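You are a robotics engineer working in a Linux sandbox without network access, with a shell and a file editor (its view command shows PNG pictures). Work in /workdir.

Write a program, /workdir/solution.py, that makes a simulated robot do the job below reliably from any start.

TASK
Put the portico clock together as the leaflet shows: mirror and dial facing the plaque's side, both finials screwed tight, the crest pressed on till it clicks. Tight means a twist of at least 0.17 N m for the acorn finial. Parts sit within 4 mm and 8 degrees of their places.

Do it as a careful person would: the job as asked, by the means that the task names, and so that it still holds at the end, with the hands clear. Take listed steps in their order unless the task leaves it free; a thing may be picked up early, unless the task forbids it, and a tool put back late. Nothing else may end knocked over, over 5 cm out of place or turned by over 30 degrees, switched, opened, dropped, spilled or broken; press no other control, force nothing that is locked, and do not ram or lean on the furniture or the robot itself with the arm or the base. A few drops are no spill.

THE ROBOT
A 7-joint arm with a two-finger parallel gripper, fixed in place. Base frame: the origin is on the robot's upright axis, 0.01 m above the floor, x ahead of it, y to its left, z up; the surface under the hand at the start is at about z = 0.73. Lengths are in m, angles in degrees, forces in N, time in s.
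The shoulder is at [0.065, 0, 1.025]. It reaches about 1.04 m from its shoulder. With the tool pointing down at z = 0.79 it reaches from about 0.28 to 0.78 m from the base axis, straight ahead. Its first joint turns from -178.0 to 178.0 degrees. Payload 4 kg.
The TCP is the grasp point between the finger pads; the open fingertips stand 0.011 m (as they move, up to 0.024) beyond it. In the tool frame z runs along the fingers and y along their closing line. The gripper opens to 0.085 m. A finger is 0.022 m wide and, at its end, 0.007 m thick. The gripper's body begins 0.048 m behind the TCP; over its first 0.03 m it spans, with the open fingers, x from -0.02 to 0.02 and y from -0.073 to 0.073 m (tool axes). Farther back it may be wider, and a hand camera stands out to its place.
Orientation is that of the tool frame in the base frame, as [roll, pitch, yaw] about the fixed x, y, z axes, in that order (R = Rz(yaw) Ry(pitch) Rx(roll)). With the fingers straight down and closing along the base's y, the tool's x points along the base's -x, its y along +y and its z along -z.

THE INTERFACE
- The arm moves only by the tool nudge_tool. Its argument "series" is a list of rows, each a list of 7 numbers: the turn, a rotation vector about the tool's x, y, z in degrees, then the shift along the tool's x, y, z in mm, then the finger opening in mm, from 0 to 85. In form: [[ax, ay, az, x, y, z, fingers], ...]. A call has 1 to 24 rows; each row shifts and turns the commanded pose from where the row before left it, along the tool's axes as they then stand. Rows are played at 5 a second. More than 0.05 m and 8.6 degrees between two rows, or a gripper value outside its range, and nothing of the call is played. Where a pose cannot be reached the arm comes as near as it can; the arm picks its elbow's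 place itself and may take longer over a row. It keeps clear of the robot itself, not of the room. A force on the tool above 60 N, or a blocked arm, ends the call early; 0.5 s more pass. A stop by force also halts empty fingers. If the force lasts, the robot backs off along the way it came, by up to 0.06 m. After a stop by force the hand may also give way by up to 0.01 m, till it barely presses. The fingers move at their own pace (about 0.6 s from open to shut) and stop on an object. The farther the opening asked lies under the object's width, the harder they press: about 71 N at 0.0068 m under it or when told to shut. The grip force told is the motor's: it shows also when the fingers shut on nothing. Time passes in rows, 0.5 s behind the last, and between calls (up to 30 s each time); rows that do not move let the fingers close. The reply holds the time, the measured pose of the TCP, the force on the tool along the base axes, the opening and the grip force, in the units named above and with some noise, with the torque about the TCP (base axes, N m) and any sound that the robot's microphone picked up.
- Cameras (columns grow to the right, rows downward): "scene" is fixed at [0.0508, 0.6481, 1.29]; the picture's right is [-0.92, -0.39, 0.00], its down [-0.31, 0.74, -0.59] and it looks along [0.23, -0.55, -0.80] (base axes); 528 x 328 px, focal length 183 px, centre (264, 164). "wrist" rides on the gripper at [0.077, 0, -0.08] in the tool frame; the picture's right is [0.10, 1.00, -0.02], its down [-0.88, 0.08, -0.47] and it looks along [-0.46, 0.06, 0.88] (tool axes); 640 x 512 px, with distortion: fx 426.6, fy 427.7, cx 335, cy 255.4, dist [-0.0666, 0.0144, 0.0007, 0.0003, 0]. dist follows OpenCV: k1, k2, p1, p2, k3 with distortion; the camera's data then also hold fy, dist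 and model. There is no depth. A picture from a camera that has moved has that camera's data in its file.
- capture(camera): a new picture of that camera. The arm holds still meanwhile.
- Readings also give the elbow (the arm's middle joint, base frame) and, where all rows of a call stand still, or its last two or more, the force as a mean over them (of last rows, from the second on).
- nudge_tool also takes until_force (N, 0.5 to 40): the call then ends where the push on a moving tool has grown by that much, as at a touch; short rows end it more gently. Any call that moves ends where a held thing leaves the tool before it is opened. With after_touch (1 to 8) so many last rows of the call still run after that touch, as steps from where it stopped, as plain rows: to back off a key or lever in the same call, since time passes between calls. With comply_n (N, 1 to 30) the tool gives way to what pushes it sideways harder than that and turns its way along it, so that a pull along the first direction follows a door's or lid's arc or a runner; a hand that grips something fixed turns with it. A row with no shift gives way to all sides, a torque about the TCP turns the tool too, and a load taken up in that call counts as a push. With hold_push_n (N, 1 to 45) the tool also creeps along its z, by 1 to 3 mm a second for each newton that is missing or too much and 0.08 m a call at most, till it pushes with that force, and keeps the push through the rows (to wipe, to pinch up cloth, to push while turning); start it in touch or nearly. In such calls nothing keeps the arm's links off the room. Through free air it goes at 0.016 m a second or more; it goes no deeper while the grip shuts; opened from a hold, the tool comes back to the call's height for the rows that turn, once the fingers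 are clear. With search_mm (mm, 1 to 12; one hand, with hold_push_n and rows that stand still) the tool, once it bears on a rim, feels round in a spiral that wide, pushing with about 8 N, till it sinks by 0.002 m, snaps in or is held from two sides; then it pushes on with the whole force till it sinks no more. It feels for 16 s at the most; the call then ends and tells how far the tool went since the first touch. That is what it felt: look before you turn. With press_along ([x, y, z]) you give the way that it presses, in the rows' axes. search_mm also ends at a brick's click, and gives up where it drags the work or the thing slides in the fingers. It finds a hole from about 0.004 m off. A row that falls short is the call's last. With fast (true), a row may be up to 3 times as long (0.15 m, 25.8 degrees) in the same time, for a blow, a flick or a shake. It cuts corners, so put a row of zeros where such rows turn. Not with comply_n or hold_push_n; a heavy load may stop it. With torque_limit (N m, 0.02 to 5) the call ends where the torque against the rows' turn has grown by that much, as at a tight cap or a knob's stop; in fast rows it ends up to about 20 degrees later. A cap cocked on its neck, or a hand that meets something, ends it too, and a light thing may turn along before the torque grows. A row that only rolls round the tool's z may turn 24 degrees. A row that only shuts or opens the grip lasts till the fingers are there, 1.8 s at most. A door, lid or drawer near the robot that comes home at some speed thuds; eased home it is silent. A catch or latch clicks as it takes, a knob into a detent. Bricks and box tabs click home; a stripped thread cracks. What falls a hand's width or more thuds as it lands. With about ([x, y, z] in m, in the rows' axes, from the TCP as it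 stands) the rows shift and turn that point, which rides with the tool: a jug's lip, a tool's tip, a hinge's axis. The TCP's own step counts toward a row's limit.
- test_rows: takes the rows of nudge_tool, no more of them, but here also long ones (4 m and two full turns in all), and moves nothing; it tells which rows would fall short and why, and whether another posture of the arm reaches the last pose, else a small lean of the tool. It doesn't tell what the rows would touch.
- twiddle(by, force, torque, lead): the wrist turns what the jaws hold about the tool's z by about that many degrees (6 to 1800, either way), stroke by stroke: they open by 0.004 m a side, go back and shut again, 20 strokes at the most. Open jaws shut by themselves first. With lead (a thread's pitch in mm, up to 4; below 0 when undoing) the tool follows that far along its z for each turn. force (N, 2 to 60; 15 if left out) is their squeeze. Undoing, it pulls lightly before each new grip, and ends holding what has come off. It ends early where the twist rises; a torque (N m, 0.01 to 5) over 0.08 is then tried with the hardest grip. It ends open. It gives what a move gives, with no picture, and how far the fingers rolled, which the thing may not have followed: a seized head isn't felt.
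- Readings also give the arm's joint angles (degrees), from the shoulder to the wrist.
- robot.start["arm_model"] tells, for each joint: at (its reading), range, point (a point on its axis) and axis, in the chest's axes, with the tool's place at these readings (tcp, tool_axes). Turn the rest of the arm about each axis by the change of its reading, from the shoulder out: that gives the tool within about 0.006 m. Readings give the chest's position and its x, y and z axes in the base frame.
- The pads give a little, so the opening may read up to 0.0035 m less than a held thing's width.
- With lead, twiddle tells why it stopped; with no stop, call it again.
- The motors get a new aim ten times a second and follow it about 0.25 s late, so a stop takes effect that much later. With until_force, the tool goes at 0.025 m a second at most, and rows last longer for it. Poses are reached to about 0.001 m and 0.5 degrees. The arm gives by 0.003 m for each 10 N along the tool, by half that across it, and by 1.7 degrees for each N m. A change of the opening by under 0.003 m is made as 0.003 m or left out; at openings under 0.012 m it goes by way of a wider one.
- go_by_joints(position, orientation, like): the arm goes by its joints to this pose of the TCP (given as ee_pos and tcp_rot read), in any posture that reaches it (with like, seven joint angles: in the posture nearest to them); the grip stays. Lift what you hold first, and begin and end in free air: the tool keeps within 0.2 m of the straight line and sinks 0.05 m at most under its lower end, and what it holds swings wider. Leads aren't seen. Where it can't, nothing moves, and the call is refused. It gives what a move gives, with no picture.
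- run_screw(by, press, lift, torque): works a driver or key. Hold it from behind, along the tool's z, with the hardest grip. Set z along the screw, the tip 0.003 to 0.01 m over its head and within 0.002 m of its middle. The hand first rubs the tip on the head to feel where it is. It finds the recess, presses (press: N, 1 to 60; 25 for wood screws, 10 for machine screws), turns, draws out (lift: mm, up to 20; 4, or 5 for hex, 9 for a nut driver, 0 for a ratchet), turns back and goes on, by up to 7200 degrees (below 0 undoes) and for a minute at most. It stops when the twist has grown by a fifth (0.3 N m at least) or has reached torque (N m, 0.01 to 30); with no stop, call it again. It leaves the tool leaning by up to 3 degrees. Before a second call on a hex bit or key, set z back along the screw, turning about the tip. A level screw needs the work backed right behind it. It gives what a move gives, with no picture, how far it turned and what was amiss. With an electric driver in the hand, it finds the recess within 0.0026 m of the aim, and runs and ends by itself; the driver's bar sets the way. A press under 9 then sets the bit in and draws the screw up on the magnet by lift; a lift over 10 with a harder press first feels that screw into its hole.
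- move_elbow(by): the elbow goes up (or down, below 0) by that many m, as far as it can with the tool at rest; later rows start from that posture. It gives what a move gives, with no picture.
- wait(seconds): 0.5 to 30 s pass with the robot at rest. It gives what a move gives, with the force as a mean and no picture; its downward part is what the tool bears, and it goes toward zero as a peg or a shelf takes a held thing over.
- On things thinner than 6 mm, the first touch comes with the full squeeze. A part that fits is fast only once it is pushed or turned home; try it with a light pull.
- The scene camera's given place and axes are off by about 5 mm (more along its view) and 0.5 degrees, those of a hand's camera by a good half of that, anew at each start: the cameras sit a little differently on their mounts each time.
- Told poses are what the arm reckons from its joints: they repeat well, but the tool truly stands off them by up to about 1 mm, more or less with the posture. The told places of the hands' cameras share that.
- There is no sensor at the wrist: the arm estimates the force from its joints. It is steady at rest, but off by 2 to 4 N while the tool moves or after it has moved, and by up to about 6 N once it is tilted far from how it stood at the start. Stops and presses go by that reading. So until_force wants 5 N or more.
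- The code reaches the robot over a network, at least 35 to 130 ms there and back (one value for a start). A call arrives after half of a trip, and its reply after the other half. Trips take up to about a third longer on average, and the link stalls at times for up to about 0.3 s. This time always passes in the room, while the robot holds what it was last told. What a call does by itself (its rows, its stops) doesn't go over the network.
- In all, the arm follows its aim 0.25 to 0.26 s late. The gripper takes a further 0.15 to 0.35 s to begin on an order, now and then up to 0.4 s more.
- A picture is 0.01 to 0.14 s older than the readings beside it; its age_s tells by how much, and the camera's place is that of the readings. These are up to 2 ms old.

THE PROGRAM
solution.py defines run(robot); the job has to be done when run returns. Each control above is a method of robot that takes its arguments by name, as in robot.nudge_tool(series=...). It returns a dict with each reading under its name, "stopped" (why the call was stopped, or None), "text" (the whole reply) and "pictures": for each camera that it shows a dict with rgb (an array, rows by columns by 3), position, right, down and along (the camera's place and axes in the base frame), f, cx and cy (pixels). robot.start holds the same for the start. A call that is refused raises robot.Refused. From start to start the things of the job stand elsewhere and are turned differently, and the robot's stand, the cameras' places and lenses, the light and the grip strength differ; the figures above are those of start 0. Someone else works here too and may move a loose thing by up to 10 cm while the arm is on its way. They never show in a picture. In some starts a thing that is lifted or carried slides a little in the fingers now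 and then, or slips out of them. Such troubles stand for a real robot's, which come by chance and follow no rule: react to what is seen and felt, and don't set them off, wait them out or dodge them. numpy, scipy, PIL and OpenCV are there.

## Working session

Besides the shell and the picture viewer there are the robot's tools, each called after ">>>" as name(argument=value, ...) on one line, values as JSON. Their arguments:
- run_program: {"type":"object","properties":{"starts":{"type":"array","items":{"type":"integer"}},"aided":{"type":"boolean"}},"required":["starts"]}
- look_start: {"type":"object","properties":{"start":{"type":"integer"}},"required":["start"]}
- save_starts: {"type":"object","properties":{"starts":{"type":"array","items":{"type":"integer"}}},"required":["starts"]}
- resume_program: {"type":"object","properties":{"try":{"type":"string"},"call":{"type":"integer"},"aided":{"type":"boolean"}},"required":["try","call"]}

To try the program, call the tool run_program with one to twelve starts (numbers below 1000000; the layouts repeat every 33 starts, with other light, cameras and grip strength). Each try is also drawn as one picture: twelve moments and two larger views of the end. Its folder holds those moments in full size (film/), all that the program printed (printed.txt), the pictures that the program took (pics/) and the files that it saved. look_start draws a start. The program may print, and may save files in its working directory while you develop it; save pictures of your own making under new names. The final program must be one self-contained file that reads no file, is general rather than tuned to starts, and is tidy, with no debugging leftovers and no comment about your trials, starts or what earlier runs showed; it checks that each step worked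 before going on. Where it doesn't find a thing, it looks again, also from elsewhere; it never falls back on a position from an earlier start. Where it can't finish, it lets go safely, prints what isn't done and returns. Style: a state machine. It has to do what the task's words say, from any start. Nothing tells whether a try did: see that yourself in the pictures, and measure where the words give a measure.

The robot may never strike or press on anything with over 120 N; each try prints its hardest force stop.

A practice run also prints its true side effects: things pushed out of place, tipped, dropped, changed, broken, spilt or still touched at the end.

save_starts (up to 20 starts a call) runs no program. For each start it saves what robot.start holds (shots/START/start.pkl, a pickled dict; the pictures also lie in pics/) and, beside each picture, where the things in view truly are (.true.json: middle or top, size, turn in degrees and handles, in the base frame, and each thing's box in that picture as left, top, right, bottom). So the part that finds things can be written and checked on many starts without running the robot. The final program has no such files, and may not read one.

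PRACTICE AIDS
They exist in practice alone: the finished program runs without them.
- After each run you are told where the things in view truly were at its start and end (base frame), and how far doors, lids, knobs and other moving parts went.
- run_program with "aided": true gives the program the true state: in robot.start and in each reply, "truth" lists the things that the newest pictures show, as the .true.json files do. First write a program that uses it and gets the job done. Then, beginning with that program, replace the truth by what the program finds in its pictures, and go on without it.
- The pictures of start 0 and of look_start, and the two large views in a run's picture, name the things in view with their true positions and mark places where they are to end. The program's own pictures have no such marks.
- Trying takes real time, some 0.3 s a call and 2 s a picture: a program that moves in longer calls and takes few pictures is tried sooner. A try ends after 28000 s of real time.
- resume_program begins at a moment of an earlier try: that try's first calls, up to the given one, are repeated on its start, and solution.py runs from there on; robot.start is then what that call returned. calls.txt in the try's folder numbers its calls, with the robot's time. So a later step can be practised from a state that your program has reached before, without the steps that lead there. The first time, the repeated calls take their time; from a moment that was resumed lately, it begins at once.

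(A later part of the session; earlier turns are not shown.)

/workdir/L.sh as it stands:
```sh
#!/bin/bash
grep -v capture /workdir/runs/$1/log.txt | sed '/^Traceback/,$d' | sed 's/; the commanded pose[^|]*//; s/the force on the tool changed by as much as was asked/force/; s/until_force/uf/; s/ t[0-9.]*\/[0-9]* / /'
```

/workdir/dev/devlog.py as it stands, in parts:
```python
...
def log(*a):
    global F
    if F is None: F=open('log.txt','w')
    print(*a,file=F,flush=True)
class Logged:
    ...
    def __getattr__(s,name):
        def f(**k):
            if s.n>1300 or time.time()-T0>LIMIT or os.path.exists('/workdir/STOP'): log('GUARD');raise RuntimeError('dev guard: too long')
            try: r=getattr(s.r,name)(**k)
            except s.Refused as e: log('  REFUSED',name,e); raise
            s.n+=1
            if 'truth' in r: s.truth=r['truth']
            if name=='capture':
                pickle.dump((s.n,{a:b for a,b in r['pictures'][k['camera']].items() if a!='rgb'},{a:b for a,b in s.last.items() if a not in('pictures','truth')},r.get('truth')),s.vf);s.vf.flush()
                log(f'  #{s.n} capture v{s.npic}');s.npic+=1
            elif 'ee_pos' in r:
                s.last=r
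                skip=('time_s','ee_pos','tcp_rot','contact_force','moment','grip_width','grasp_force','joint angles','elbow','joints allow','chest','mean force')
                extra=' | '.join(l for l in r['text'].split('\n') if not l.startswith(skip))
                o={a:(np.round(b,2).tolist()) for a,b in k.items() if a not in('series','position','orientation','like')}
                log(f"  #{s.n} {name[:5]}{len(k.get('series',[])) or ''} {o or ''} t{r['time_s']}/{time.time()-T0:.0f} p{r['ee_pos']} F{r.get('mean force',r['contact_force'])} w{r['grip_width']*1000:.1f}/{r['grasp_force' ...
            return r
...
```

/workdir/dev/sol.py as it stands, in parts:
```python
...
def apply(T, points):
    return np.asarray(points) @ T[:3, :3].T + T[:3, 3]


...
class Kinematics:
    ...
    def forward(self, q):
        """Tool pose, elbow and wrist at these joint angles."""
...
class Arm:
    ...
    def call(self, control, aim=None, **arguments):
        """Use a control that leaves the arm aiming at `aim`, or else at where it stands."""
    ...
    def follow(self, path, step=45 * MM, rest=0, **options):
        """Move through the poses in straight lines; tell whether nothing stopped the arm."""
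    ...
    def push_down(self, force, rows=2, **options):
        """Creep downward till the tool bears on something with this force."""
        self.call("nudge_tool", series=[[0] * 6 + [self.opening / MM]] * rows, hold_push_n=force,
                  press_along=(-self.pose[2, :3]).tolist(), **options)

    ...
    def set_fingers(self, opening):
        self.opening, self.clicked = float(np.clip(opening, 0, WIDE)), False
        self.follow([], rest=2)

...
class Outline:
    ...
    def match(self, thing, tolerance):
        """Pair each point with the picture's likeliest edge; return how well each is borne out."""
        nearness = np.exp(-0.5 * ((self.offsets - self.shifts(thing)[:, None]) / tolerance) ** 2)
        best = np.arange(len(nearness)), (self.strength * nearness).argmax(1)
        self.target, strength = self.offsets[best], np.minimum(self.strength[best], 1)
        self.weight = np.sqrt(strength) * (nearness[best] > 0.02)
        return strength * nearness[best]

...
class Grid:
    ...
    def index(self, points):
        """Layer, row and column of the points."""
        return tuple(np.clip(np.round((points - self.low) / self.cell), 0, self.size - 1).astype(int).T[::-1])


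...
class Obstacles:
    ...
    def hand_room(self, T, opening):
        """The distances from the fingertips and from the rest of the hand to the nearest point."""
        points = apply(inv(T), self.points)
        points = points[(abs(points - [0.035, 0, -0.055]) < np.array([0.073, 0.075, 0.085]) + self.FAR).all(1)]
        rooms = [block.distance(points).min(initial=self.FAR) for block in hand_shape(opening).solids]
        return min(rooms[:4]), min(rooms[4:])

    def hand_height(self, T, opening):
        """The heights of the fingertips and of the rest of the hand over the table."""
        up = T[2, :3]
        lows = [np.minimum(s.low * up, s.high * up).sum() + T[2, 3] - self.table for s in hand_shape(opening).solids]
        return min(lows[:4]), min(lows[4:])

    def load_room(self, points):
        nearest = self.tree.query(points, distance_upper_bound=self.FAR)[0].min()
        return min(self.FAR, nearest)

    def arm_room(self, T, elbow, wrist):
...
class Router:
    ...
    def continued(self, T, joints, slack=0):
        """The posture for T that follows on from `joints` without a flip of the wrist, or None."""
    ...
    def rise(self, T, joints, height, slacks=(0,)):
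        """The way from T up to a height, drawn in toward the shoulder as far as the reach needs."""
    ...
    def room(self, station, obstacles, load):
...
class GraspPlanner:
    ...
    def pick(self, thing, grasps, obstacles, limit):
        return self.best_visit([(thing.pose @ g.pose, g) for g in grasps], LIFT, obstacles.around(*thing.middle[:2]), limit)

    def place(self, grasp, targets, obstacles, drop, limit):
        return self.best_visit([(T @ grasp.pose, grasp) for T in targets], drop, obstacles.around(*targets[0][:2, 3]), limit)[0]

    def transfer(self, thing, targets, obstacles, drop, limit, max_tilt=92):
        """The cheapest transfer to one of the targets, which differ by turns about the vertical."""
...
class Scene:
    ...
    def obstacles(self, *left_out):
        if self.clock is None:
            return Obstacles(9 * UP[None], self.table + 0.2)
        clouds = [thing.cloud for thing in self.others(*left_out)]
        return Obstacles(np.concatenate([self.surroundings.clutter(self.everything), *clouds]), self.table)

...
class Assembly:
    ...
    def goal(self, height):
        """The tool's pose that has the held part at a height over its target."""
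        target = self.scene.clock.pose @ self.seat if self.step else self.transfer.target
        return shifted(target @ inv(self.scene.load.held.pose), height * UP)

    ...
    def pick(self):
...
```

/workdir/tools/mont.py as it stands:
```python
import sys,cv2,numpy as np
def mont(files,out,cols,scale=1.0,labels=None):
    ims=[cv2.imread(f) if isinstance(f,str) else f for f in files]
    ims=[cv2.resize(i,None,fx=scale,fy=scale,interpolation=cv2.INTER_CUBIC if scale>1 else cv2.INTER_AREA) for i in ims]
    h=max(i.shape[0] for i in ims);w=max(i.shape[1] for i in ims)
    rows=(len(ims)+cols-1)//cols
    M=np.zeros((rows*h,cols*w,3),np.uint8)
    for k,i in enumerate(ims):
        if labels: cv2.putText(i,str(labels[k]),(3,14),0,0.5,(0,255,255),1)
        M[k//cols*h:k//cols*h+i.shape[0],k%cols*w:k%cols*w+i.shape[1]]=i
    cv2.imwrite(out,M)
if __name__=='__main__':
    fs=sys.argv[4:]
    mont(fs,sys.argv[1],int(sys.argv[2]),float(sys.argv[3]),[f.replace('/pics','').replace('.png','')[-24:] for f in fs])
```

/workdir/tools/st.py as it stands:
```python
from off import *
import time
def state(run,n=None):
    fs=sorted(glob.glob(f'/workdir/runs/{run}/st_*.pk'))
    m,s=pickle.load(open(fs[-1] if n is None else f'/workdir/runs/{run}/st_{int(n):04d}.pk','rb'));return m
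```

>>> run_program(starts=[146,142,144,134], aided=true)

```text
start 146: the program ran to its end; ended at 1563 s after 547 calls; force stops 0; side effects: portico crest is still touched; picture: runs/015_start146/film.png
truly, at the start (base frame, m): clock plinth middle [0.395, 0.433, 0.813], turned -52.0 degrees; round column base middle [0.15, 0.39, 0.741], turned -157.0 degrees; alabaster column middle [0.026, 0.483, 0.772], turned -159.0 degrees; square capital middle [0.304, 0.554, 0.741], turned 131.0 degrees; round column base middle [0.542, 0.121, 0.741], turned 178.0 degrees; alabaster column middle [0.49, 0.502, 0.772], turned -10.0 degrees; square capital middle [0.614, 0.262, 0.741], turned -113.0 degrees; clock bridge middle [0.363, 0.281, 0.758], turned 122.0 degrees; clock mirror middle [0.158, 0.683, 0.801], turned 166.0 degrees; blue urn middle [0.193, 0.435, 0.76], turned -105.0 degrees; clock drum middle [0.696, 0.209, 0.785], turned -61.0 degrees; acorn finial middle [0.156, 0.538, 0.743], turned -140.0 degrees; acorn finial middle [0.448, 0.587, 0.743], turned -12.0 degrees; pine cone crest middle [0.382, 0.635, 0.743], turned -70.0 degrees; bridge rest middle [0.297, 0.331, 0.74], turned -46.0 degrees; mirror holder middle [0.196, 0.673, 0.75], turned -14.0 degrees
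truly, at the end (base frame, m): clock plinth middle [0.394, 0.434, 0.813], turned -52.0 degrees; round column base middle [0.349, 0.492, 0.772], turned -97.0 degrees; alabaster column middle [0.348, 0.492, 0.818], turned -163.0 degrees; clock bridge middle [0.395, 0.433, 0.886], turned 128.0 degrees; clock drum middle [0.395, 0.433, 0.938], turned -52.0 degrees; acorn finial middle [0.349, 0.492, 0.903], turned -141.0 degrees; acorn finial middle [0.44, 0.375, 0.903], turned -75.0 degrees; pine cone crest middle [0.381, 0.636, 0.773], turned -69.0 degrees; mirror holder middle [0.196, 0.673, 0.75], turned -14.0 degrees; leaflet middle [0.566, 0.706, 0.864], turned -39.0 degrees; bridge rest middle [0.297, 0.331, 0.74], turned -46.0 degrees; movement holder middle [0.66, 0.403, 0.747], turned -46.0 degrees
1 left

start 142: the program ran to its end; ended at 1548 s after 582 calls; force stops 0; side effects: portico drum is still touched; picture: runs/015_start142/film.png
truly, at the start (base frame, m): clock plinth middle [0.411, 0.36, 0.829], turned 118.0 degrees; round column base middle [0.487, 0.386, 0.757], turned 110.0 degrees; alabaster column middle [0.241, 0.375, 0.788], turned 53.0 degrees; square capital middle [0.139, 0.403, 0.757], turned -11.0 degrees; round column base middle [0.703, 0.043, 0.757], turned -149.0 degrees; alabaster column middle [0.414, 0.148, 0.788], turned -141.0 degrees; square capital middle [0.594, 0.004, 0.757], turned -67.0 degrees; clock bridge middle [0.508, 0.458, 0.763], turned -51.0 degrees; clock mirror middle [0.267, 0.585, 0.816], turned 147.0 degrees; blue urn middle [0.212, 0.458, 0.777], turned 10.0 degrees; clock drum middle [0.514, 0.112, 0.801], turned 115.0 degrees; acorn finial middle [0.238, 0.513, 0.76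], turned -10.0 degrees; acorn finial middle [0.452, 0.162, 0.76], turned -95.0 degrees; pine cone crest middle [0.599, 0.105, 0.76], turned 22.0 degrees; bridge rest middle [0.323, 0.234, 0.757], turned -50.0 degrees; movement holder middle [0.684, 0.187, 0.764], turned -38.0 degrees
truly, at the end (base frame, m): clock plinth middle [0.416, 0.354, 0.829], turned 114.0 degrees; alabaster column middle [0.388, 0.419, 0.833], turned 16.0 degrees; round column base middle [0.388, 0.42, 0.788], turned 53.0 degrees; clock bridge middle [0.417, 0.353, 0.899], turned -66.0 degrees; clock drum middle [0.418, 0.352, 0.951], turned 113.0 degrees; acorn finial middle [0.387, 0.42, 0.916], turned 44.0 degrees; acorn finial middle [0.446, 0.288, 0.916], turned -134.0 degrees; bridge rest middle [0.323, 0.234, 0.757], turned -50.0 degrees; mirror holder middle [0.299, 0.564, 0.767], turned -33.0 degrees; leaflet middle [0.715, 0.491, 0.877], turned -63.0 degrees; movement holder middle [0.684, 0.187, 0.764], turned -38.0 degrees
n f
    if s.n>1300 or time.time()-T0>LIMIT or os.path.exists('/workdir/STOP'): log('GUARD');raise RuntimeError('dev guard: too long')
                                                                                         ^^^^^^^^^^^^^^^^^^^^^^^^^^^^^^^^^^^^^^^^^
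RuntimeError: dev guard: too long

2 left

start 144: the program ran to its end; ended at 740 s after 373 calls; force stops 0; side effects: none; picture: runs/015_start144/film.png
truly, at the start (base frame, m): clock plinth middle [0.367, 0.384, 0.819], turned -52.0 degrees; round column base middle [0.088, 0.489, 0.744], turned -51.0 degrees; alabaster column middle [-0.028, 0.552, 0.776], turned -2.0 degrees; square capital middle [0.402, 0.147, 0.744], turned -70.0 degrees; round column base middle [0.605, 0.203, 0.744], turned 48.0 degrees; alabaster column middle [0.526, 0.162, 0.776], turned 119.0 degrees; square capital middle [0.186, 0.696, 0.744], turned -174.0 degrees; clock bridge middle [0.304, 0.245, 0.763], turned 128.0 degrees; clock mirror middle [0.115, 0.63, 0.806], turned 140.0 degrees; blue urn middle [0.161, 0.453, 0.764], turned -53.0 degrees; clock drum middle [0.492, 0.505, 0.805], turned -105.0 degrees; acorn finial middle [0.422, 0.495, 0.746], turned 136.0 degrees; acorn finial middle [0.487, 0.074, 0.746], turned 78.0 degrees; pine cone crest middle [0.551, 0.373, 0.746], turned 46.0 degrees; bridge rest middle [0.306, 0.267, 0.743], turned -38.0 degrees; movement holder middle [0.569, 0.446, 0.751], turned -46.0 degrees
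truly, at the end (base frame, m): clock plinth middle [0.367, 0.384, 0.819], turned -52.0 degrees; round column base middle [0.321, 0.444, 0.776], turned -46.0 degrees; alabaster column middle [0.32, 0.444, 0.824], turned -80.0 degrees; round column base middle [0.413, 0.324, 0.776], turned 43.0 degrees; alabaster column middle [0.413, 0.323, 0.824], turned 154.0 degrees; clock bridge middle [0.367, 0.384, 0.893], turned -52.0 degrees; blue urn middle [0.352, 0.373, 0.797], turned 143.0 degrees; clock drum middle [0.492, 0.505, 0.805], turned -105.0 degrees; acorn finial middle [0.422, 0.495, 0.746], turned 136.0 degrees; acorn finial middle [0.485, 0.07, 0.746], turned 124.0 degrees; pine cone crest middle [0.551, 0.373, 0.746], turned 46.0 degrees; bridge rest middle [0.306, 0.267, 0.743], turned -38.0 degrees; movement holder middle [0.569, 0.446, 0.751], turned -46.0 degrees
4 left

start 134: the program ran to its end; ended at 1474 s after 573 calls; force stops 0; side effects: portico crest on the floor; portico finial1 is still touched; picture: runs/015_start134/film.png
truly, at the start (base frame, m): clock plinth middle [0.628, 0.391, 0.823], turned -138.0 degrees; round column base middle [0.53, 0.708, 0.753], turned -88.0 degrees; alabaster column middle [0.278, 0.56, 0.783], turned -148.0 degrees; square capital middle [0.364, 0.553, 0.753], turned 113.0 degrees; round column base middle [0.803, 0.257, 0.753], turned -80.0 degrees; alabaster column middle [0.681, 0.011, 0.783], turned 124.0 degrees; square capital middle [0.608, 0.226, 0.753], turned -142.0 degrees; clock bridge middle [0.436, 0.332, 0.77], turned -60.0 degrees; clock mirror middle [0.399, 0.601, 0.811], turned 135.0 degrees; blue urn middle [0.322, 0.511, 0.772], turned 46.0 degrees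; clock drum middle [0.559, 0.084, 0.796], turned -88.0 degrees; acorn finial middle [0.599, 0.51, 0.756], turned -105.0 degrees; pine cone crest middle [0.5, 0.161, 0.755], turned 162.0 degrees; bridge rest middle [0.415, 0.3, 0.752], turned -83.0 degrees; mirror holder middle [0.445, 0.583, 0.763], turned -52.0 degrees
truly, at the end (base frame, m): clock plinth middle [0.45, 0.274, 0.823], turned -68.0 degrees; round column base middle [0.477, 0.209, 0.783], turned -98.0 degrees; alabaster column middle [0.424, 0.341, 0.828], turned -119.0 degrees; round column base middle [0.425, 0.34, 0.783], turned -26.0 degrees; alabaster column middle [0.476, 0.208, 0.828], turned -153.0 degrees; clock bridge middle [0.451, 0.274, 0.893], turned 112.0 degrees; clock mirror middle [0.471, 0.282, 0.826], turned -68.0 degrees; blue urn middle [0.434, 0.268, 0.803], turned -156.0 degrees; clock drum middle [0.642, 0.086, 0.763], turned -88.0 degrees; acorn finial middle [0.476, 0.208, 0.91], turned -180.0 degrees; acorn finial middle [0.484, 0.284, 0.932], turned 89.0 degrees; bridge rest middle [0.556, 0.28, 0.753], turned 85.0 degrees; mirror holder middle [0.445, 0.583, 0.763], turned -52.0 degrees; movement holder middle [0.78, 0.112, 0.76], turned -87.0 degrees
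n f
    if s.n>1300 or time.time()-T0>LIMIT or os.path.exists('/workdir/STOP'): log('GUARD');raise RuntimeError('dev guard: too long')
                                                                                         ^^^^^^^^^^^^^^^^^^^^^^^^^^^^^^^^^^^^^^^^^
RuntimeError: dev guard: too long

4 left
```

```bash
cd /workdir && cat > S.sh <<'E'
#!/bin/bash
# short story of a run
for r in "$@"; do echo "--- $r"; grep -E '^(==|PLAN|TROUBLE|BLOCKED|STUCK|GONE|END|PRINT|GUARD|missing|inspect|found at|Traceback|[A-Za-z]*Error)|REFUSED|heard' /workdir/runs/$r/log.txt | awk '/^==/{at=$3;next} /^PLAN/{k=$2 $3 $4; if(k!=last){printf "%s", " " $2 ((index($3,$2)&&$4=="True,")?"":"<" $3 $5 ">")}; last=k; next} /heard/{printf " [%s%s]", $1, substr($0,index($0,"heard")+6,30);next} {last="";print "\n  " at, substr($0,1,150)}' | tr -d "'(" | grep -v '^$'; done
E
chmod +x S.sh; ./S.sh $(ls runs | grep ^015)
```

```text
--- 015_start134
  @0 missing [] holders 2
 urn<bridge,7,>
  @60 TROUBLE PICK the bridge isnt where it was seen
 urn<bridge,7,>
  @80 TROUBLE LIFT the part slipped out of the fingers
 urn<bridge,5,> [#105 thud | stopped in row 3: the ]
  @102 TROUBLE CARRY the part slipped out of the fingers
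 urn<plinth,0,> urn mirror base
  @196 BLOCKED at -1.1 aside 1.4
  @196 found at [52.6,-0.4,62.2,-0.0,0.1,0.1]
 base column capital bridge
  @336 STUCK at 10.5
 finial<finial,102,> finial
  @401 BLOCKED at -0.6 aside 0.2
 [#408 thud | fingers rolled: 139.0 ]
  @411 TROUBLE CHECK the clock isnt to be seen where it stood
 finial
  @426 GONE crest
 finial
  @442 TROUBLE CARRY the clock isnt where it stood
  @446 TROUBLE CARRY the clock isnt where it stood
  @450 TROUBLE FIND_CLOCK the clock isnt to be seen where it stood
  @459 TROUBLE CARRY the part slipped out of the fingers
 finial<finial,102,> finial [#502 thud | stopped in row 18: the]
  @501 TROUBLE CARRY the part slipped out of the fingers
 finial<finial,102,>
  @511 GONE drum
 finial<finial,102,> finial
  @553 TROUBLE CARRY the clock isnt where it stood
  @558 TROUBLE CARRY the clock isnt where it stood
  @563 TROUBLE FIND_CLOCK the clock isnt to be seen where it stood
  @572 GUARD
  @572 Traceback most recent call last):
  @572 RuntimeError: dev guard: too long
  @572 END 4 left; calls 573 sim 1473.4 real 2701 cpu 174
--- 015_start142
  @0 missing [] holders 3
 urn
  @52 GONE crest
 urn mirror
  @80 GONE crest
 mirror
  @108 inspect [0.2,-0.2,1.1,2.2,-0.1,-0.0] 0.84
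 base column
  @161 GONE capital
 column capital bridge
  @274 STUCK at 12.2
 finial<finial,102,>
  @282 GONE crest
 finial<finial,102,> finial
  @350 BLOCKED at -1.9 aside 0.1
  @359 inspect [-0.2,0.5,1.3,0.8,0.4,-10.0] 0.67
 finial<finial,102,>
  @372 TROUBLE PICK no clear way leads there
 finial<finial,102,>
  @377 TROUBLE PICK no clear way leads there
 finial<finial,102,>
  @382 TROUBLE PICK no clear way leads there
 finial<finial,102,>
  @387 TROUBLE PICK no clear way leads there
 finial<finial,102,>
  @392 TROUBLE PICK no clear way leads there
  @393 missing [] holders 3
 finial<finial,102,>
  @440 TROUBLE PICK the fingers met something on their way to the finial
 finial<finial,102,>
  @480 TROUBLE CARRY the part slipped out of the fingers
 finial<finial,102,> finial
  @525 TROUBLE CARRY the clock isnt where it stood
  @530 TROUBLE CARRY the clock isnt where it stood
  @545 BLOCKED at -2.1 aside 0.5
  @554 inspect [1.4,-0.2,0.1,0.8,-1.2,-4.5] 0.42
 drum
  @578 BLOCKED at -1.5 aside 1.5
  @578 found at [2.8,-0.2,11.1,-0.0,-0.8,-0.1]
  @578 GUARD
  @578 Traceback most recent call last):
  @578 RuntimeError: dev guard: too long
  @578 END 2 left; calls 582 sim 1548.5 real 2711 cpu 216
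--- 015_start144
  @0 missing [] holders 2
 urn mirror base column capital
  @199 TROUBLE PICK the capital isnt where it was seen
 capital
  @222 STUCK at 23.7
 capital bridge finial<finial,102,>
  @291 TROUBLE CARRY no clear way leads there
  @293 TROUBLE CARRY no clear way leads there
  @295 TROUBLE CARRY no clear way leads there
  @297 TROUBLE CARRY no clear way leads there
 finial<finial,102,>
  @317 TROUBLE CARRY no clear way leads there
  @319 TROUBLE CARRY no clear way leads there
  @321 TROUBLE CARRY no clear way leads there
  @323 TROUBLE CARRY no clear way leads there
 finial<finial,102,>
  @343 TROUBLE CARRY no clear way leads there
  @345 TROUBLE CARRY no clear way leads there
  @347 TROUBLE CARRY no clear way leads there
  @349 TROUBLE CARRY no clear way leads there
 finial<finial,102,>
  @369 TROUBLE CARRY no clear way leads there
  @369 PRINT Not done: finial, finial, drum, crest
  @369 END 4 left; calls 372 sim 740.2 real 993 cpu 141
--- 015_start146
  @0 missing [] holders 2
 urn mirror base [#117 thud | stopped in row 7: the ]
  @116 TROUBLE CARRY the part slipped out of the fingers
  @118   REFUSED go_by_joints it found no way there; nothing moved
 base column
  @192 TROUBLE CARRY the part slipped out of the fingers
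  @194   REFUSED go_by_joints it found no way there; nothing moved
  @194   REFUSED go_by_joints it found no way there; nothing moved
  @194   REFUSED go_by_joints it found no way there; nothing moved
  @194   REFUSED go_by_joints it found no way there; nothing moved
 column
  @228 inspect [-0.2,0.4,0.7,-0.2,0.1,-5.2] 0.72
 column capital bridge finial<finial,102,>
  @349 TROUBLE CARRY the part slipped out of the fingers
 finial
  @372 BLOCKED at -0.8 aside 1.0
  @381 inspect [-0.3,1.0,1.7,0.7,-0.2,2.3] 0.55
 finial<finial,102,>
  @414   REFUSED go_by_joints it found no way there; nothing moved
 finial<finial,102,> finial
  @452 BLOCKED at -0.8 aside 0.7
  @461 inspect [-0.9,0.4,1.3,0.9,0.0,-9.7] 0.56
 drum
  @488 inspect [0.6,0.6,2.1,1.5,-0.0,0.4] 0.61
 crest
  @508 TROUBLE CARRY no clear way leads there
  @510 TROUBLE CARRY no clear way leads there
  @512 TROUBLE CARRY no clear way leads there
  @514 TROUBLE CARRY no clear way leads there
 crest
  @536 TROUBLE CARRY no clear way leads there
  @538 TROUBLE CARRY no clear way leads there
  @540 END 1 left; calls 540 sim 1533.3 real 2737 cpu 401
```

```bash
cd /workdir && cat > R.sh <<'E'
#!/bin/bash
# log of a run between two calls
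./L.sh $1 | awk -v a=$2 -v b=$3 '/^== /{n=substr($3,2)+0} n>=a&&n<=b' | cut -c1-${4:-210}
E
chmod +x R.sh; ./R.sh 015_start134 332 411 260 | grep -v -E '^  #3[4-8]'; cat > tools/dbg_route.py <<'E'
from st import *
m=state(sys.argv[1],sys.argv[2]);sc=m.scene;R=sc.router;ob=sc.obstacles()
if sc.load: goal=m.goal(m.transfer.depth+HOVER);q=R.continued(goal,m.transfer.place.posture)
else: goal,q=m.transfer.pick.standoff,m.transfer.pick.posture;m.arm.opening=m.transfer.pick.opening
load=sc.burden;here,j=m.arm.aim,m.arm.joints
print(here[:3,3],j,goal[:3,3],q)
def parts(st):
    T,q=st;o=[*ob.hand_room(T,m.arm.opening),*ob.hand_height(T,m.arm.opening),ob.arm_room(T,*R.kinematics.forward(q)[1:])]
    if load is not None: p=apply(T,load);o+=[ob.load_room(p),p[:,2].min()-ob.table]
    return (np.array(o)*1e3).round(0)
print(parts((here,j)),parts((goal,q)))
for h in max(here[2,3],goal[2,3])+np.array([-1,0,.04,.08,.13,.18,.24,.31,.38]):
    up,down=R.rise(here,j,h,(0,21)),R.rise(goal,q,h)
    if not(up and down): print(round(h,2),bool(up),bool(down));continue
    ac=R.arc(up[-1],down[-1]);S=up+ac+down[::-1]
    ends=[(s[0],R.room(s,ob,load)) for s in(S[0],S[-1])]
    d=[R.room(s,ob,load)-min(25*MM,*(min(.7*r,r-MM)+.1*gap(T,s[0])[0] for T,r in ends)) for s in S];i=int(np.argmin(d))
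    print(round(h,2),len(up),len(ac),len(down),'worst',i,round(d[i]*1e3,1),parts(S[i]),S[i][0][:3,3])
E
cd tools; for a in "015_start144 291" "015_start142 372" "015_start146 508"; do python3 dbg_route.py $a; done
```

```text
== LIFT @332 cpu118
  #333 nudge7 {'uf': 20} p[0.1605,0.6605,0.8143] F[-2.6,0.7,-4.3] w23.2/38 q[76,62,-14,47,14,72,-6] 
== CARRY @333 cpu118
  #334 nudge24  p[0.417,0.5124,0.9581] F[-1.0,-1.4,-5.6] w23.2/38 q[51,49,-12,49,9,83,0] 
  #335 nudge9  p[0.5356,0.3317,0.9547] F[-0.9,-1.4,-5.4] w23.2/37 q[31,42,-8,63,6,76,4] 
slip -0.1 0.65 | [-0.2,-0.2,-0.4,-0.0,0.0,-0.0] 0.66 was 0.61
   truth bridge [-0.6, -0.6, -0.6] tilt 0.2 0 yaw -137.5 43.0 
clock hidden
   truth plinth [-0.9, -0.4, 0.5] tilt 0.0 0 yaw -137.3 -137.0 
== INSERT @336 cpu119
  #337 nudge4 {'uf': 8} p[0.5364,0.332,0.9479] F[0.0,0.7,-5.1] w23.2/38 q[30,42,-9,64,6,75,4] 
  #338 nudge2 {'uf': 8} p[0.5367,0.3314,0.9445] F[0.4,-0.2,-6.2] w23.2/38 q[31,42,-9,64,6,75,4] 
  #339 nudge11 {'uf': 6} p[0.536,0.3324,0.9348] F[-2.7,0.1,-6.2] w23.2/38 q[31,42,-8,66,6,73,4] 
entered -5.5 aside 0.6
STUCK at 10.5
seated at 0.0
== RELEASE @341 cpu119
== CHECK @343 cpu119
clock 0.62 [-0.3,-0.6,0.0,0.0,0.0,0.6]
glimpse [0.3,-0.1,0.0,-0.0,0.0,0.2] 0.66
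   truth bridge [-0.1, 0.3, -0.6] tilt 0.0 0 yaw -136.7 44.0 
== CHOOSE @344 cpu119
PLAN finial ('finial', False, 102, 22, [0.9, 12.0, 12.0, 0.2, 0.0])
   truth finial [0.2, 0.4, 0.7] tilt 102.0 102 yaw -18.3 -60.0 
== CHOOSE @349 cpu122
PLAN finial ('finial', False, 102, 22, [0.9, 12.0, 12.0, 0.1, 0.0])
== PICK @349 cpu125
standoff [-0.3  0.1  0. ] 0.56
load planar [-0.  -0.3 -0. ] 0.55
grip 22.1 22.4 37.9 [0.2,0.3,-0.8,-0.0,-0.3,0.1] 0.67
   truth finial [-0.0, 0.4, 0.6] tilt 102.1 102 yaw -17.8 -60.0 
== LIFT @355 cpu125
== CARRY @356 cpu125
slip -0.0 0.59 | [-0.0,-0.2,-0.3,0.1,-0.0,0.0] 0.6 was 0.67
   truth finial [-0.2, 0.3, 0.6] tilt 101.9 102 yaw -18.1 -59.0 
== SET_DOWN @360 cpu125
seated at 0.0
== RELEASE @362 cpu125
== CHOOSE @364 cpu125
PLAN finial ('finial', False, 102, 22, [5.5, 67.0, 35.0, 1.4, 0.2])
   truth finial [0.5, 0.4, 0.7] tilt 102.0 102 yaw -18.1 -60.0 
== CHOOSE @368 cpu127
PLAN finial ('finial', False, 102, 22, [5.5, 67.0, 35.0, 1.4, 0.2])
== PICK @368 cpu129
standoff [0.4 0.  0. ] 0.64
load planar [-0.2  0.1 -0.4] 0.48
grip 22.1 22.4 37.4 [-0.3,0.4,-0.4,-0.1,-0.2,0.4] 0.51
   truth finial [0.4, 1.2, 0.8] tilt 102.1 102 yaw -18.5 -60.0 
== LIFT @378 cpu129
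== CARRY @379 cpu129
slip 0.0 0.5 | [-0.2,0.2,-0.0,0.0,0.5,-0.0] 0.52 was 0.51
   truth finial [-0.5, 0.4, -1.5] tilt 0.2 1 yaw -92.5 -15.0 
== SET_DOWN @383 cpu129
seated at 0.4
== RELEASE @385 cpu129
== CHOOSE @387 cpu129
PLAN finial ('finial', True, 0, 22, [1.4, 0.0, 0.0, 0.0, 0.9])
  #390 nudge14  p[0.1608,0.5731,0.8522] F[-0.5,0.0,-3.7] w36.0/0 q[99,64,8,48,26,91,3] 
   truth finial [-0.8, 0.2, -1.4] tilt 0.0 0 yaw 86.9 -15.0 
== CHOOSE @391 cpu130
PLAN finial ('finial', True, 0, 22, [1.4, 0.0, 0.0, 0.0, 0.9])
== PICK @391 cpu131
  #392 nudge24  p[0.2266,0.5406,0.8224] F[-1.3,1.7,-3.8] w36.0/0 q[84,48,19,78,-15,58,-75] 
  #393 nudge1  p[0.2287,0.5396,0.8243] F[-0.7,0.2,-2.7] w36.0/0 q[83,48,20,79,-17,57,-78] 
standoff [ 0.2 -0.   0. ] 0.71
  #395 nudge9 {'uf': 10} p[0.2289,0.5389,0.7819] F[-0.5,-0.5,-2.4] w36.0/0 q[83,51,18,80,-18,52,-77] 
  #396 nudge5 {'uf': 8} p[0.2296,0.5396,0.7736] F[-1.6,-0.1,-3.1] w36.0/0 q[82,52,18,80,-18,50,-77] 
  #397 nudge2  p[0.2296,0.5397,0.7736] F[-1.59,0.02,-3.04] w22.4/38 q[82,52,18,80,-18,50,-77] 
load planar [-0.3 -0.   0. ] 0.59
grip 22.1 22.4 37.9 [0.0,-0.5,0.2,0.3,0.0,0.1] 0.62
   truth finial [-0.7, -0.2, -1.2] tilt 0.3 0 yaw 86.7 -15.0 
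== LIFT @398 cpu131
  #399 nudge7 {'uf': 20} p[0.2299,0.5399,0.8043] F[-1.1,-0.4,-1.8] w22.4/38 q[83,49,20,80,-19,54,-77] 
== CARRY @399 cpu131
  #400 nudge22  p[0.4833,0.2833,0.944] F[-1.8,-0.8,-3.6] w22.4/38 q[41,32,13,83,-7,66,1] 
slip 0.1 0.59 | [0.0,0.0,0.1,-0.1,0.2,0.0] 0.59 was 0.62
   truth finial [0.1, 0.1, 0.2] tilt 0.4 0 yaw 133.3 32.0 
clock 0.66 [-0.1,-0.1,0.0,0.0,0.0,0.2]
   truth plinth [-1.1, -0.5, 0.5] tilt 0.0 0 yaw -136.5 -137.0 
== INSERT @401 cpu131
  #402 nudge4 {'uf': 8} p[0.4848,0.2829,0.9364] F[0.0,0.6,-2.5] w22.4/37 q[41,33,12,83,-8,66,2] 
  #403 nudge2 {'uf': 8} p[0.4842,0.284,0.9322] F[0.6,0.1,-3.8] w22.4/38 q[42,33,13,84,-7,64,1] 
  #404 nudge10 {'uf': 6} p[0.4843,0.2834,0.9285] F[-0.6,0.5,-2.6] w22.4/38 q[41,33,12,84,-8,64,1] stopped in row 10: force
BLOCKED at -0.6 aside 0.2
== SCREW @404 cpu131
  #405 twidd {'by': 900,'torque': 0.3,'lead': 1.25} p[0.4848,0.2831,0.9253] F[-0.05,0.26,-2.01] w34.4/0 q[58,37,42,85,-27,68,-163] fingers rolled: 900.0 | strokes: 6
screwed to 5.6 900.0 0.0
  #406 twidd {'by': 900,'torque': 0.3,'lead': 1.25} p[0.484,0.2838,0.9238] F[-1.59,-1.1,-2.74] w34.4/0 q[66,42,58,86,-37,72,-176] fingers rolled: 740.0 | strokes: 5
screwed to 4.1 740.0 0.0
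  #407 twidd {'by': 900,'torque': 0.3,'lead': 1.25} p[0.4843,0.2836,0.9226] F[-1.17,0.14,-3.28] w34.0/0 q[48,34,23,84,-13,65,-92] fingers rolled: 840.0 | strokes: 7
screwed to 2.9 840.0 0.0
  #408 twidd {'by': 900,'torque': 0.3,'lead': 1.25} p[0.4798,0.2813,0.9222] F[-1.09,-0.8,-4.68] w34.0/0 q[38,33,6,84,-2,64,-26] heard: thud | fingers rolled: 139.0 | strokes: 4 | stopped: the twist at the wrist rose to the torque asked for
screwed to 2.5 139.0 0.3
  #409 twidd {'by': 900,'torque': 0.3,'lead': 1.25} p[0.4794,0.2793,0.9226] F[-0.41,0.71,-2.71] w33.2/0 q[39,33,8,84,-4,64,-33] fingers rolled: 1.0 | strokes: 2 | stopped: the twist at the wrist rose to the torque asked for
screwed to 2.9 1.0 0.3
== RELEASE @409 cpu132
  #410 nudge2  p[0.4794,0.2792,0.9226] F[0.01,0.44,-3.47] w36.0/0 q[39,33,8,84,-4,64,-33] 
  #411 nudge4  p[0.4796,0.2796,0.9733] F[-0.9,0.6,-2.0] w36.0/0 q[39,30,8,79,-3,72,-34] 
== CHECK @411 cpu132
  #412 nudge3  p[0.4832,0.285,1.0261] F[0.0,1.0,-4.3] w36.0/0 q[37,28,6,72,-3,79,-28] 
  #414 nudge12  p[0.4106,0.3033,0.9968] F[0.1,-0.3,-4.3] w36.0/0 q[68,20,2,107,48,58,-30] 
  #416 nudge24  p[0.4312,0.2632,0.997] F[-2.8,0.6,-4.6] w36.0/0 q[57,13,20,104,5,48,-116] 
  #417 nudge7  p[0.4533,0.2611,1.0193] F[0.1,0.5,-3.9] w36.0/0 q[55,11,25,104,-8,46,-142] 
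clock 0.07 [-1.1,-2.9,-0.0,0.0,0.0,1.3]
  #419 nudge3  p[0.4508,0.2357,1.0582] F[-1.0,1.1,-4.6] w36.0/0 q[52,7,26,101,-8,53,-138] 
  #421 nudge24  p[0.4045,0.3701,1.0234] F[-1.4,0.1,-2.8] w36.0/0 q[69,24,4,88,33,68,-49] 
  #422 nudge6  p[0.3888,0.424,1.0275] F[-0.5,0.3,-4.1] w36.0/0 q[73,30,-1,84,43,72,-25] 
  #424 nudge13  p[0.5767,0.256,1.0776] F[-0.2,0.1,-4.3] w36.0/0 q[15,31,-3,62,-17,80,-10] 
clock 0.07 [4.6,0.3,0.0,0.0,0.0,-3.9]
TROUBLE CHECK the clock isn't to be seen where it stood
[0.49 0.08 0.79] [37.3 53.1 14.1 87.2 18.1 66.5 39.4] [0.53 0.19 0.77] [  49.84   72.      0.     70.89   51.46   86.3  -148.55]
[30. 30. 31. 43. 30. 30. 30.] [30. 25. 15. 24. -3. 30. 14.]
-0.21 1 48 1 worst 39 -8.6 [30. 30. 14. 14. -9. 30. 13.] [0.53 0.16 0.78]
0.79 1 48 3 worst 44 -10.7 [ 30.  30.  33.  38. -12.  30.  32.] [0.53 0.17 0.79]
0.83 4 46 5 worst 52 -11.9 [ 30.  25.  49.  58. -12.  30.  48.] [0.53 0.19 0.81]
0.87 6 46 8 worst 57 -11.9 [ 30.  25.  49.  57. -12.  30.  48.] [0.53 0.19 0.81]
0.92 10 46 11 worst 64 -12.0 [ 30.  25.  50.  58. -12.  30.  49.] [0.53 0.19 0.81]
0.97 13 46 15 worst 71 -11.9 [ 30.  25.  49.  58. -12.  30.  48.] [0.53 0.19 0.81]
1.03 17 45 19 worst 78 -12.0 [ 30.  25.  49.  58. -12.  30.  48.] [0.53 0.19 0.81]
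1.1 22 44 23 worst 86 -12.0 [ 30.  25.  50.  59. -12.  30.  49.] [0.53 0.19 0.81]
1.17 28 44 28 worst 96 -18.6 [ 30.  24.  65.  73. -17.  30.  63.] [0.53 0.18 0.82]
[0.16 0.54 0.85] [96.7 60.   1.2 57.9 30.8 88.1 -3.7] [0.27 0.51 0.82] [ 52.35  56.17   0.    67.86 -28.6   74.94 -48.47]
[30. 30. 65. 79. 30.] [30.  6. 45. 67. 30.]
-0.15 1 38 1 worst 29 -7.4 [ 1. 30. 25. 55. 30.] [0.23 0.49 0.8 ]
0.85 1 38 3 worst 38 -1.3 [30.  6. 75. 97. 30.] [0.27 0.51 0.85]
0.89 4 38 6 worst 42 -5.3 [ 30.   6. 115. 137.  30.] [0.27 0.51 0.89]
0.93 6 38 9 worst 47 -5.4 [ 30.   6. 116. 139.  30.] [0.27 0.51 0.89]
0.98 10 38 12 worst 54 -5.9 [ 30.   6. 121. 143.  30.] [0.27 0.51 0.9 ]
1.03 13 38 15 worst 60 -6.1 [ 30.   6. 123. 146.  30.] [0.27 0.51 0.9 ]
1.09 17 38 19 worst 68 -6.1 [ 30.   6. 124. 146.  30.] [0.27 0.51 0.9 ]
1.16 26 38 25 worst 85 -18.2 [ 30.  -9.  93. 115.  30.] [0.26 0.49 0.87]
1.23 True False
[0.37 0.63 0.79] [  82.4   60.9    0.5   82.9   84.6   44.9 -132.6] [0.39 0.43 1.04] [ 58.4   13.7    0.    99.59  16.1   39.3  149.49]
[30. 29. 31. 48. 30. 30. 30.] [ 27.  30. 282. 310.  30.  14. 270.]
0.04 1 72 1 worst 42 -36.6 [  7. -14. 174. 191.  30.  30. 167.] [0.41 0.49 0.94]
1.04 18 62 1 worst 3 -3.2 [30. 22. 81. 97. 30. 30. 80.] [0.37 0.63 0.84]
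1.08 21 62 4 worst 3 -3.2 [30. 22. 80. 97. 30. 30. 79.] [0.37 0.63 0.84]
1.12 23 61 7 worst 3 -3.2 [30. 22. 81. 98. 30. 30. 80.] [0.37 0.63 0.84]
1.17 27 59 10 worst 3 -3.2 [30. 22. 81. 97. 30. 30. 79.] [0.37 0.63 0.84]
1.22 30 58 13 worst 3 -3.2 [30. 22. 81. 97. 30. 30. 80.] [0.37 0.63 0.84]
1.28 34 56 17 worst 3 -3.2 [30. 22. 81. 97. 30. 30. 80.] [0.37 0.63 0.84]
1.35 39 56 22 worst 4 -14.5 [ 30.  10.  96. 112.  30.  30.  94.] [0.37 0.62 0.85]
1.42 True False
```

View /workdir/runs/015_start134/film.png

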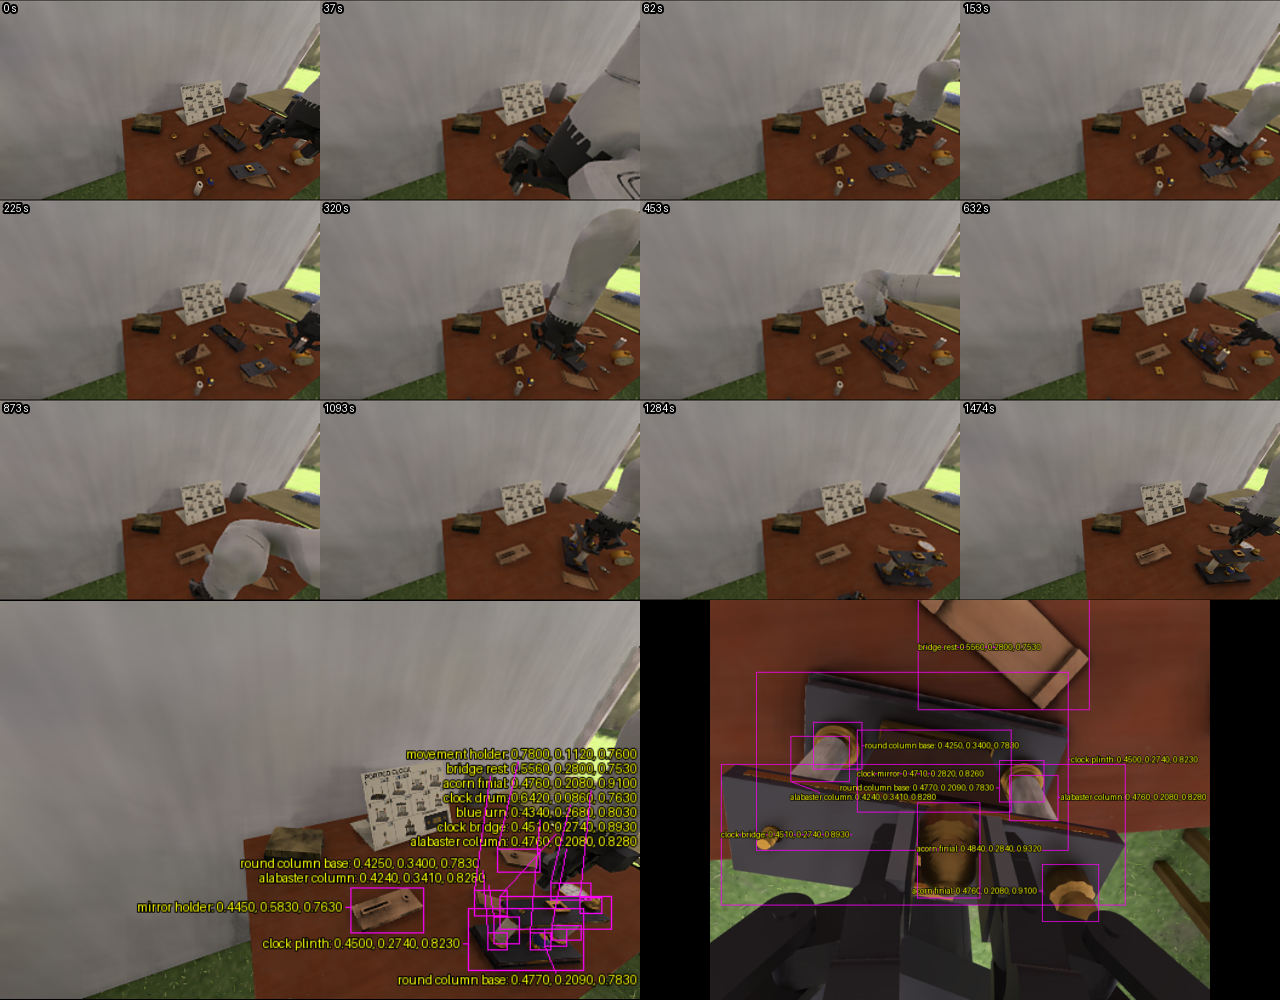

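```bash
cd /workdir && cat > tools/pics.py <<'E'
"""pics.py RUN call call ... : montage of the captures at those calls"""
from off import *
r=sys.argv[1];d=f'/workdir/runs/{r}'
calls=[int(m[1]) for l in open(d+'/log.txt') if (m:=re.match(r'  #(\d+) capture',l))]
fs=sorted(glob.glob(d+'/pics/*_wrist.png'),key=lambda f:int(os.path.basename(f).split('_')[0]))[-len(calls):]
sel=[min(range(len(calls)),key=lambda i:abs(calls[i]-int(a)-.1)) for a in sys.argv[2:]]
mont([fs[i] for i in sel],'/workdir/view/a.png',min(len(sel),3),.6 if len(sel)>2 else .9,[calls[i] for i in sel])
E
cd tools; python3 pics.py 015_start134 401 413 420; cd ..; grep -E '#(34[01]) ' runs/015_start134/log.txt; grep -E '#(27[89]) ' runs/015_start142/log.txt;  grep -E '#(22[5-8]) ' runs/015_start144/log.txt; python3 - <<'E'
import re,collections,pickle,numpy as np
for r in ('146','142'):
    t=rt=0;S=collections.defaultdict(lambda:np.zeros(3));K=collections.defaultdict(lambda:np.zeros(2));kind='survey'
    for l in open(f'/workdir/runs/015_start{r}/log.txt'):
        if l.startswith('=='): st=l.split()[1]
        if l.startswith('PLAN'): kind=l.split()[1]
        m=re.search(r' t([\d.]+)/(\d+) ',l)
        if m: a,b=float(m[1]),float(m[2]);S[st]+=[a-t,b-rt,1];K[kind]+=[a-t,b-rt];t,rt=a,b
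    print({k:v.round().astype(int).tolist() for k,v in S.items()});print({k:v.round().astype(int).tolist() for k,v in K.items()})
f=open('/workdir/runs/015_start134/views.pk','rb');M=[]
try:
    while 1:
        n,p,r,t=pickle.load(f)
        if abs(abs(r['tcp_rot'][0])-180)<2 and abs(r['tcp_rot'][1])<2: M.append(r['moment'])
except EOFError: pass
print(np.array(M)[:,2])
E
```

```text
  #340 nudge7 {'until_force': 10} t748.5/930 p[0.5361,0.3323,0.9293] F[-0.9,1.0,-4.3] w23.2/38 q[31,42,-9,66,6,71,4] stopped in row 7: the force on the tool changed by as much as was asked; the commanded pose now lies on the row's line,as far along as the tool got
  #341 nudge2 {'hold_push_n': 10,'press_along': [-0.01,-0.0,1.0],'search_mm': 2} t766.3/1084 p[0.5356,0.3321,0.9188] F[-0.48,-0.16,2.15] w22.8/38 q[31,43,-9,67,6,70,4] the tool went since the first touch: [-0.0011,-0.0005,0.0]
  #278 nudge7 {'until_force': 10} t570.2/779 p[0.4087,0.3614,0.9362] F[1.2,-0.6,-3.1] w23.1/89 q[54,31,14,86,-9,64,-101] stopped in row 7: the force on the tool changed by as much as was asked; the commanded pose now lies on the row's line,as far along as the tool got
  #279 nudge2 {'hold_push_n': 10,'press_along': [0.02,0.0,1.0],'search_mm': 2} t574.1/801 p[0.4105,0.3606,0.9226] F[0.25,-1.15,1.29] w23.1/89 q[54,33,14,86,-8,63,-101] the tool went since the first touch: [0.0016,-0.0001,-0.0131] | stopped in row 2: it sank and bears again,or is held from two sides; the commanded pose is now the measured one
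  #225 nudge10 {'until_force': 6} t471.9/618 p[0.3209,0.444,0.9221] F[0.7,1.3,1.6] w32.8/62 q[57,37,-2,77,-1,70,-21] 
  #226 nudge6 {'until_force': 10} t473.4/624 p[0.321,0.4443,0.9127] F[1.2,2.2,2.0] w32.8/63 q[57,38,-2,78,-1,68,-21] stopped in row 5: the force on the tool changed by as much as was asked; the commanded pose now lies on the row's line,as far along as the tool got
  #227 nudge2 {'hold_push_n': 10,'press_along': [0.08,0.01,1.0],'search_mm': 2} t479.6/646 p[0.3209,0.4454,0.8908] F[1.71,1.35,7.78] w32.8/63 q[57,40,-2,79,0,67,-21] the tool went since the first touch: [0.0002,0.001,-0.0219] | stopped in row 2: it sank and bears again,or is held from two sides; the commanded pose is now the measured one
  #228 nudge2  t481.0/649 p[0.3209,0.4454,0.8907] F[0.74,0.26,1.51] w47.2/0 q[57,40,-2,79,0,67,-21] 
{'SURVEY': [90, 82, 29], 'CHOOSE': [281, 485, 58], 'PICK': [278, 278, 101], 'LIFT': [45, 73, 25], 'CARRY': [106, 144, 35], 'INSERT': [117, 239, 58], 'RELEASE': [42, 49, 30], 'RECOVER': [45, 108, 9], 'LET_GO': [59, 49, 15], 'CHECK': [64, 61, 19], 'SCREW': [393, 1058, 8], 'SET_DOWN': [14, 22, 6]}
{'survey': [90, 82], 'urn': [71, 140], 'mirror': [62, 64], 'base': [203, 377], 'column': [166, 203], 'capital': [94, 129], 'bridge': [40, 55], 'finial': [643, 1347], 'drum': [53, 69], 'crest': [112, 182]}
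{'SURVEY': [153, 150, 52], 'CHOOSE': [324, 436, 75], 'PICK': [240, 275, 90], 'LIFT': [37, 65, 19], 'CARRY': [135, 195, 42], 'INSERT': [131, 322, 55], 'RELEASE': [42, 51, 30], 'CHECK': [48, 43, 13], 'SET_DOWN': [16, 25, 8], 'SCREW': [352, 1057, 8], 'RECOVER': [35, 48, 9], 'LET_GO': [20, 17, 5], 'FIND_CLOCK': [16, 27, 4]}
{'survey': [95, 89], 'urn': [82, 151], 'mirror': [79, 86], 'base': [103, 149], 'column': [91, 122], 'capital': [81, 124], 'bridge': [46, 86], 'finial': [914, 1776], 'drum': [58, 128]}
[-0.04  0.06  0.   -0.02 -0.03 -0.09 -0.01 -0.08 -0.06 -0.05 -0.06 -0.05
 -0.16  0.05 -0.04 -0.03  0.01 -0.07  0.06  0.12 -0.12 -0.04 -0.04 -0.07
 -0.15 -0.13 -0.09 -0.02 -0.06  0.07 -0.1  -0.09 -0.04 -0.15 -0.05 -0.05
 -0.06  0.05 -0.06 -0.01 -0.08 -0.08 -0.06  0.03 -0.03 -0.19 -0.11 -0.11
 -0.06 -0.1  -0.09 -0.04  0.05 -0.09  0.02  0.03 -0.05 -0.04  0.01  0.05
  0.    0.03  0.01 -0.03  0.05  0.12 -0.01  0.03]
```

View /workdir/view/a.png

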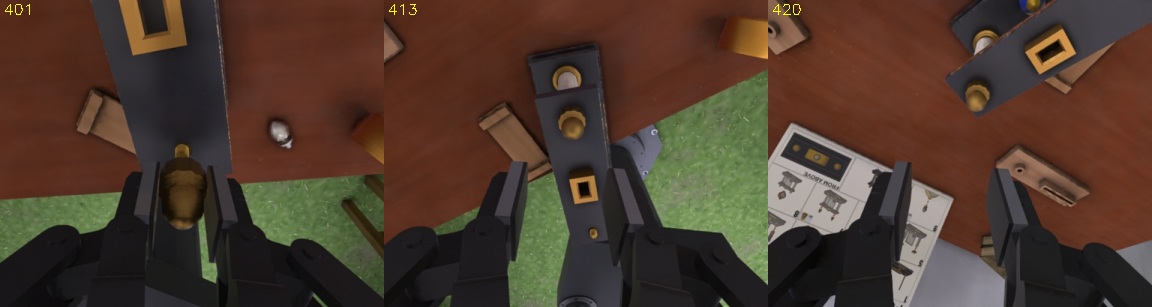

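```bash
cd /workdir
sed -i "s/ w{r\['grip_width'\]\*1000:.1f}/ M{r['moment'][2]} w{r['grip_width']*1000:.1f}/" dev/devlog.py
cat > exp.py <<'E'
def tr():
    robot.capture(camera='wrist')
    log('   T',[(t['name'][:9],t['centre'],t['yaw'],t['tilt']) for t in robot.truth if t['name'] in('clock plinth','clock bridge') or (t['name']=='acorn finial' and t['centre'][2]>.85)],'h',round(m.height/MM,1))
def roll(a,per,**o):
    n=int(np.ceil(abs(a)/per));return arm.call('nudge_tool',series=[[0,0,a/n,0,0,0,arm.opening/MM]]*n,**o)
shut=arm.opening
for i in range(12):
    r=roll(min(arm.joints[6]+130,264),12,hold_push_n=10,torque_limit=.1)
    if r['stopped']: arm.follow([],rest=3)
    arm.set_fingers(32*MM)
    if r['stopped']:
        tr()
        if m.height<2.5*MM: break
    roll(arm.joints[6]-130,24)
    tr()
    arm.set_fingers(shut)
roll(arm.joints[6]-20,24)
for tq in (.12,.17,.21,.25,.3,.35):
    arm.set_fingers(shut)
    arm.push_down(15,rows=4)
    roll(24,1.5,hold_push_n=15,torque_limit=tq)
    arm.follow([],rest=3)
    arm.set_fingers(32*MM);tr()
E
echo "015_start134 404 /workdir/exp.py" > resume.txt; sed -n 400,406p runs/015_start134/calls.txt | cut -c1-150
```

```text
400 886.8 s nudge_tool
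401 886.9 s capture
402 888.6 s nudge_tool
403 889.6 s nudge_tool
404 892.3 s nudge_tool
405 953.8 s twiddle
406 1013.4 s twiddle
```

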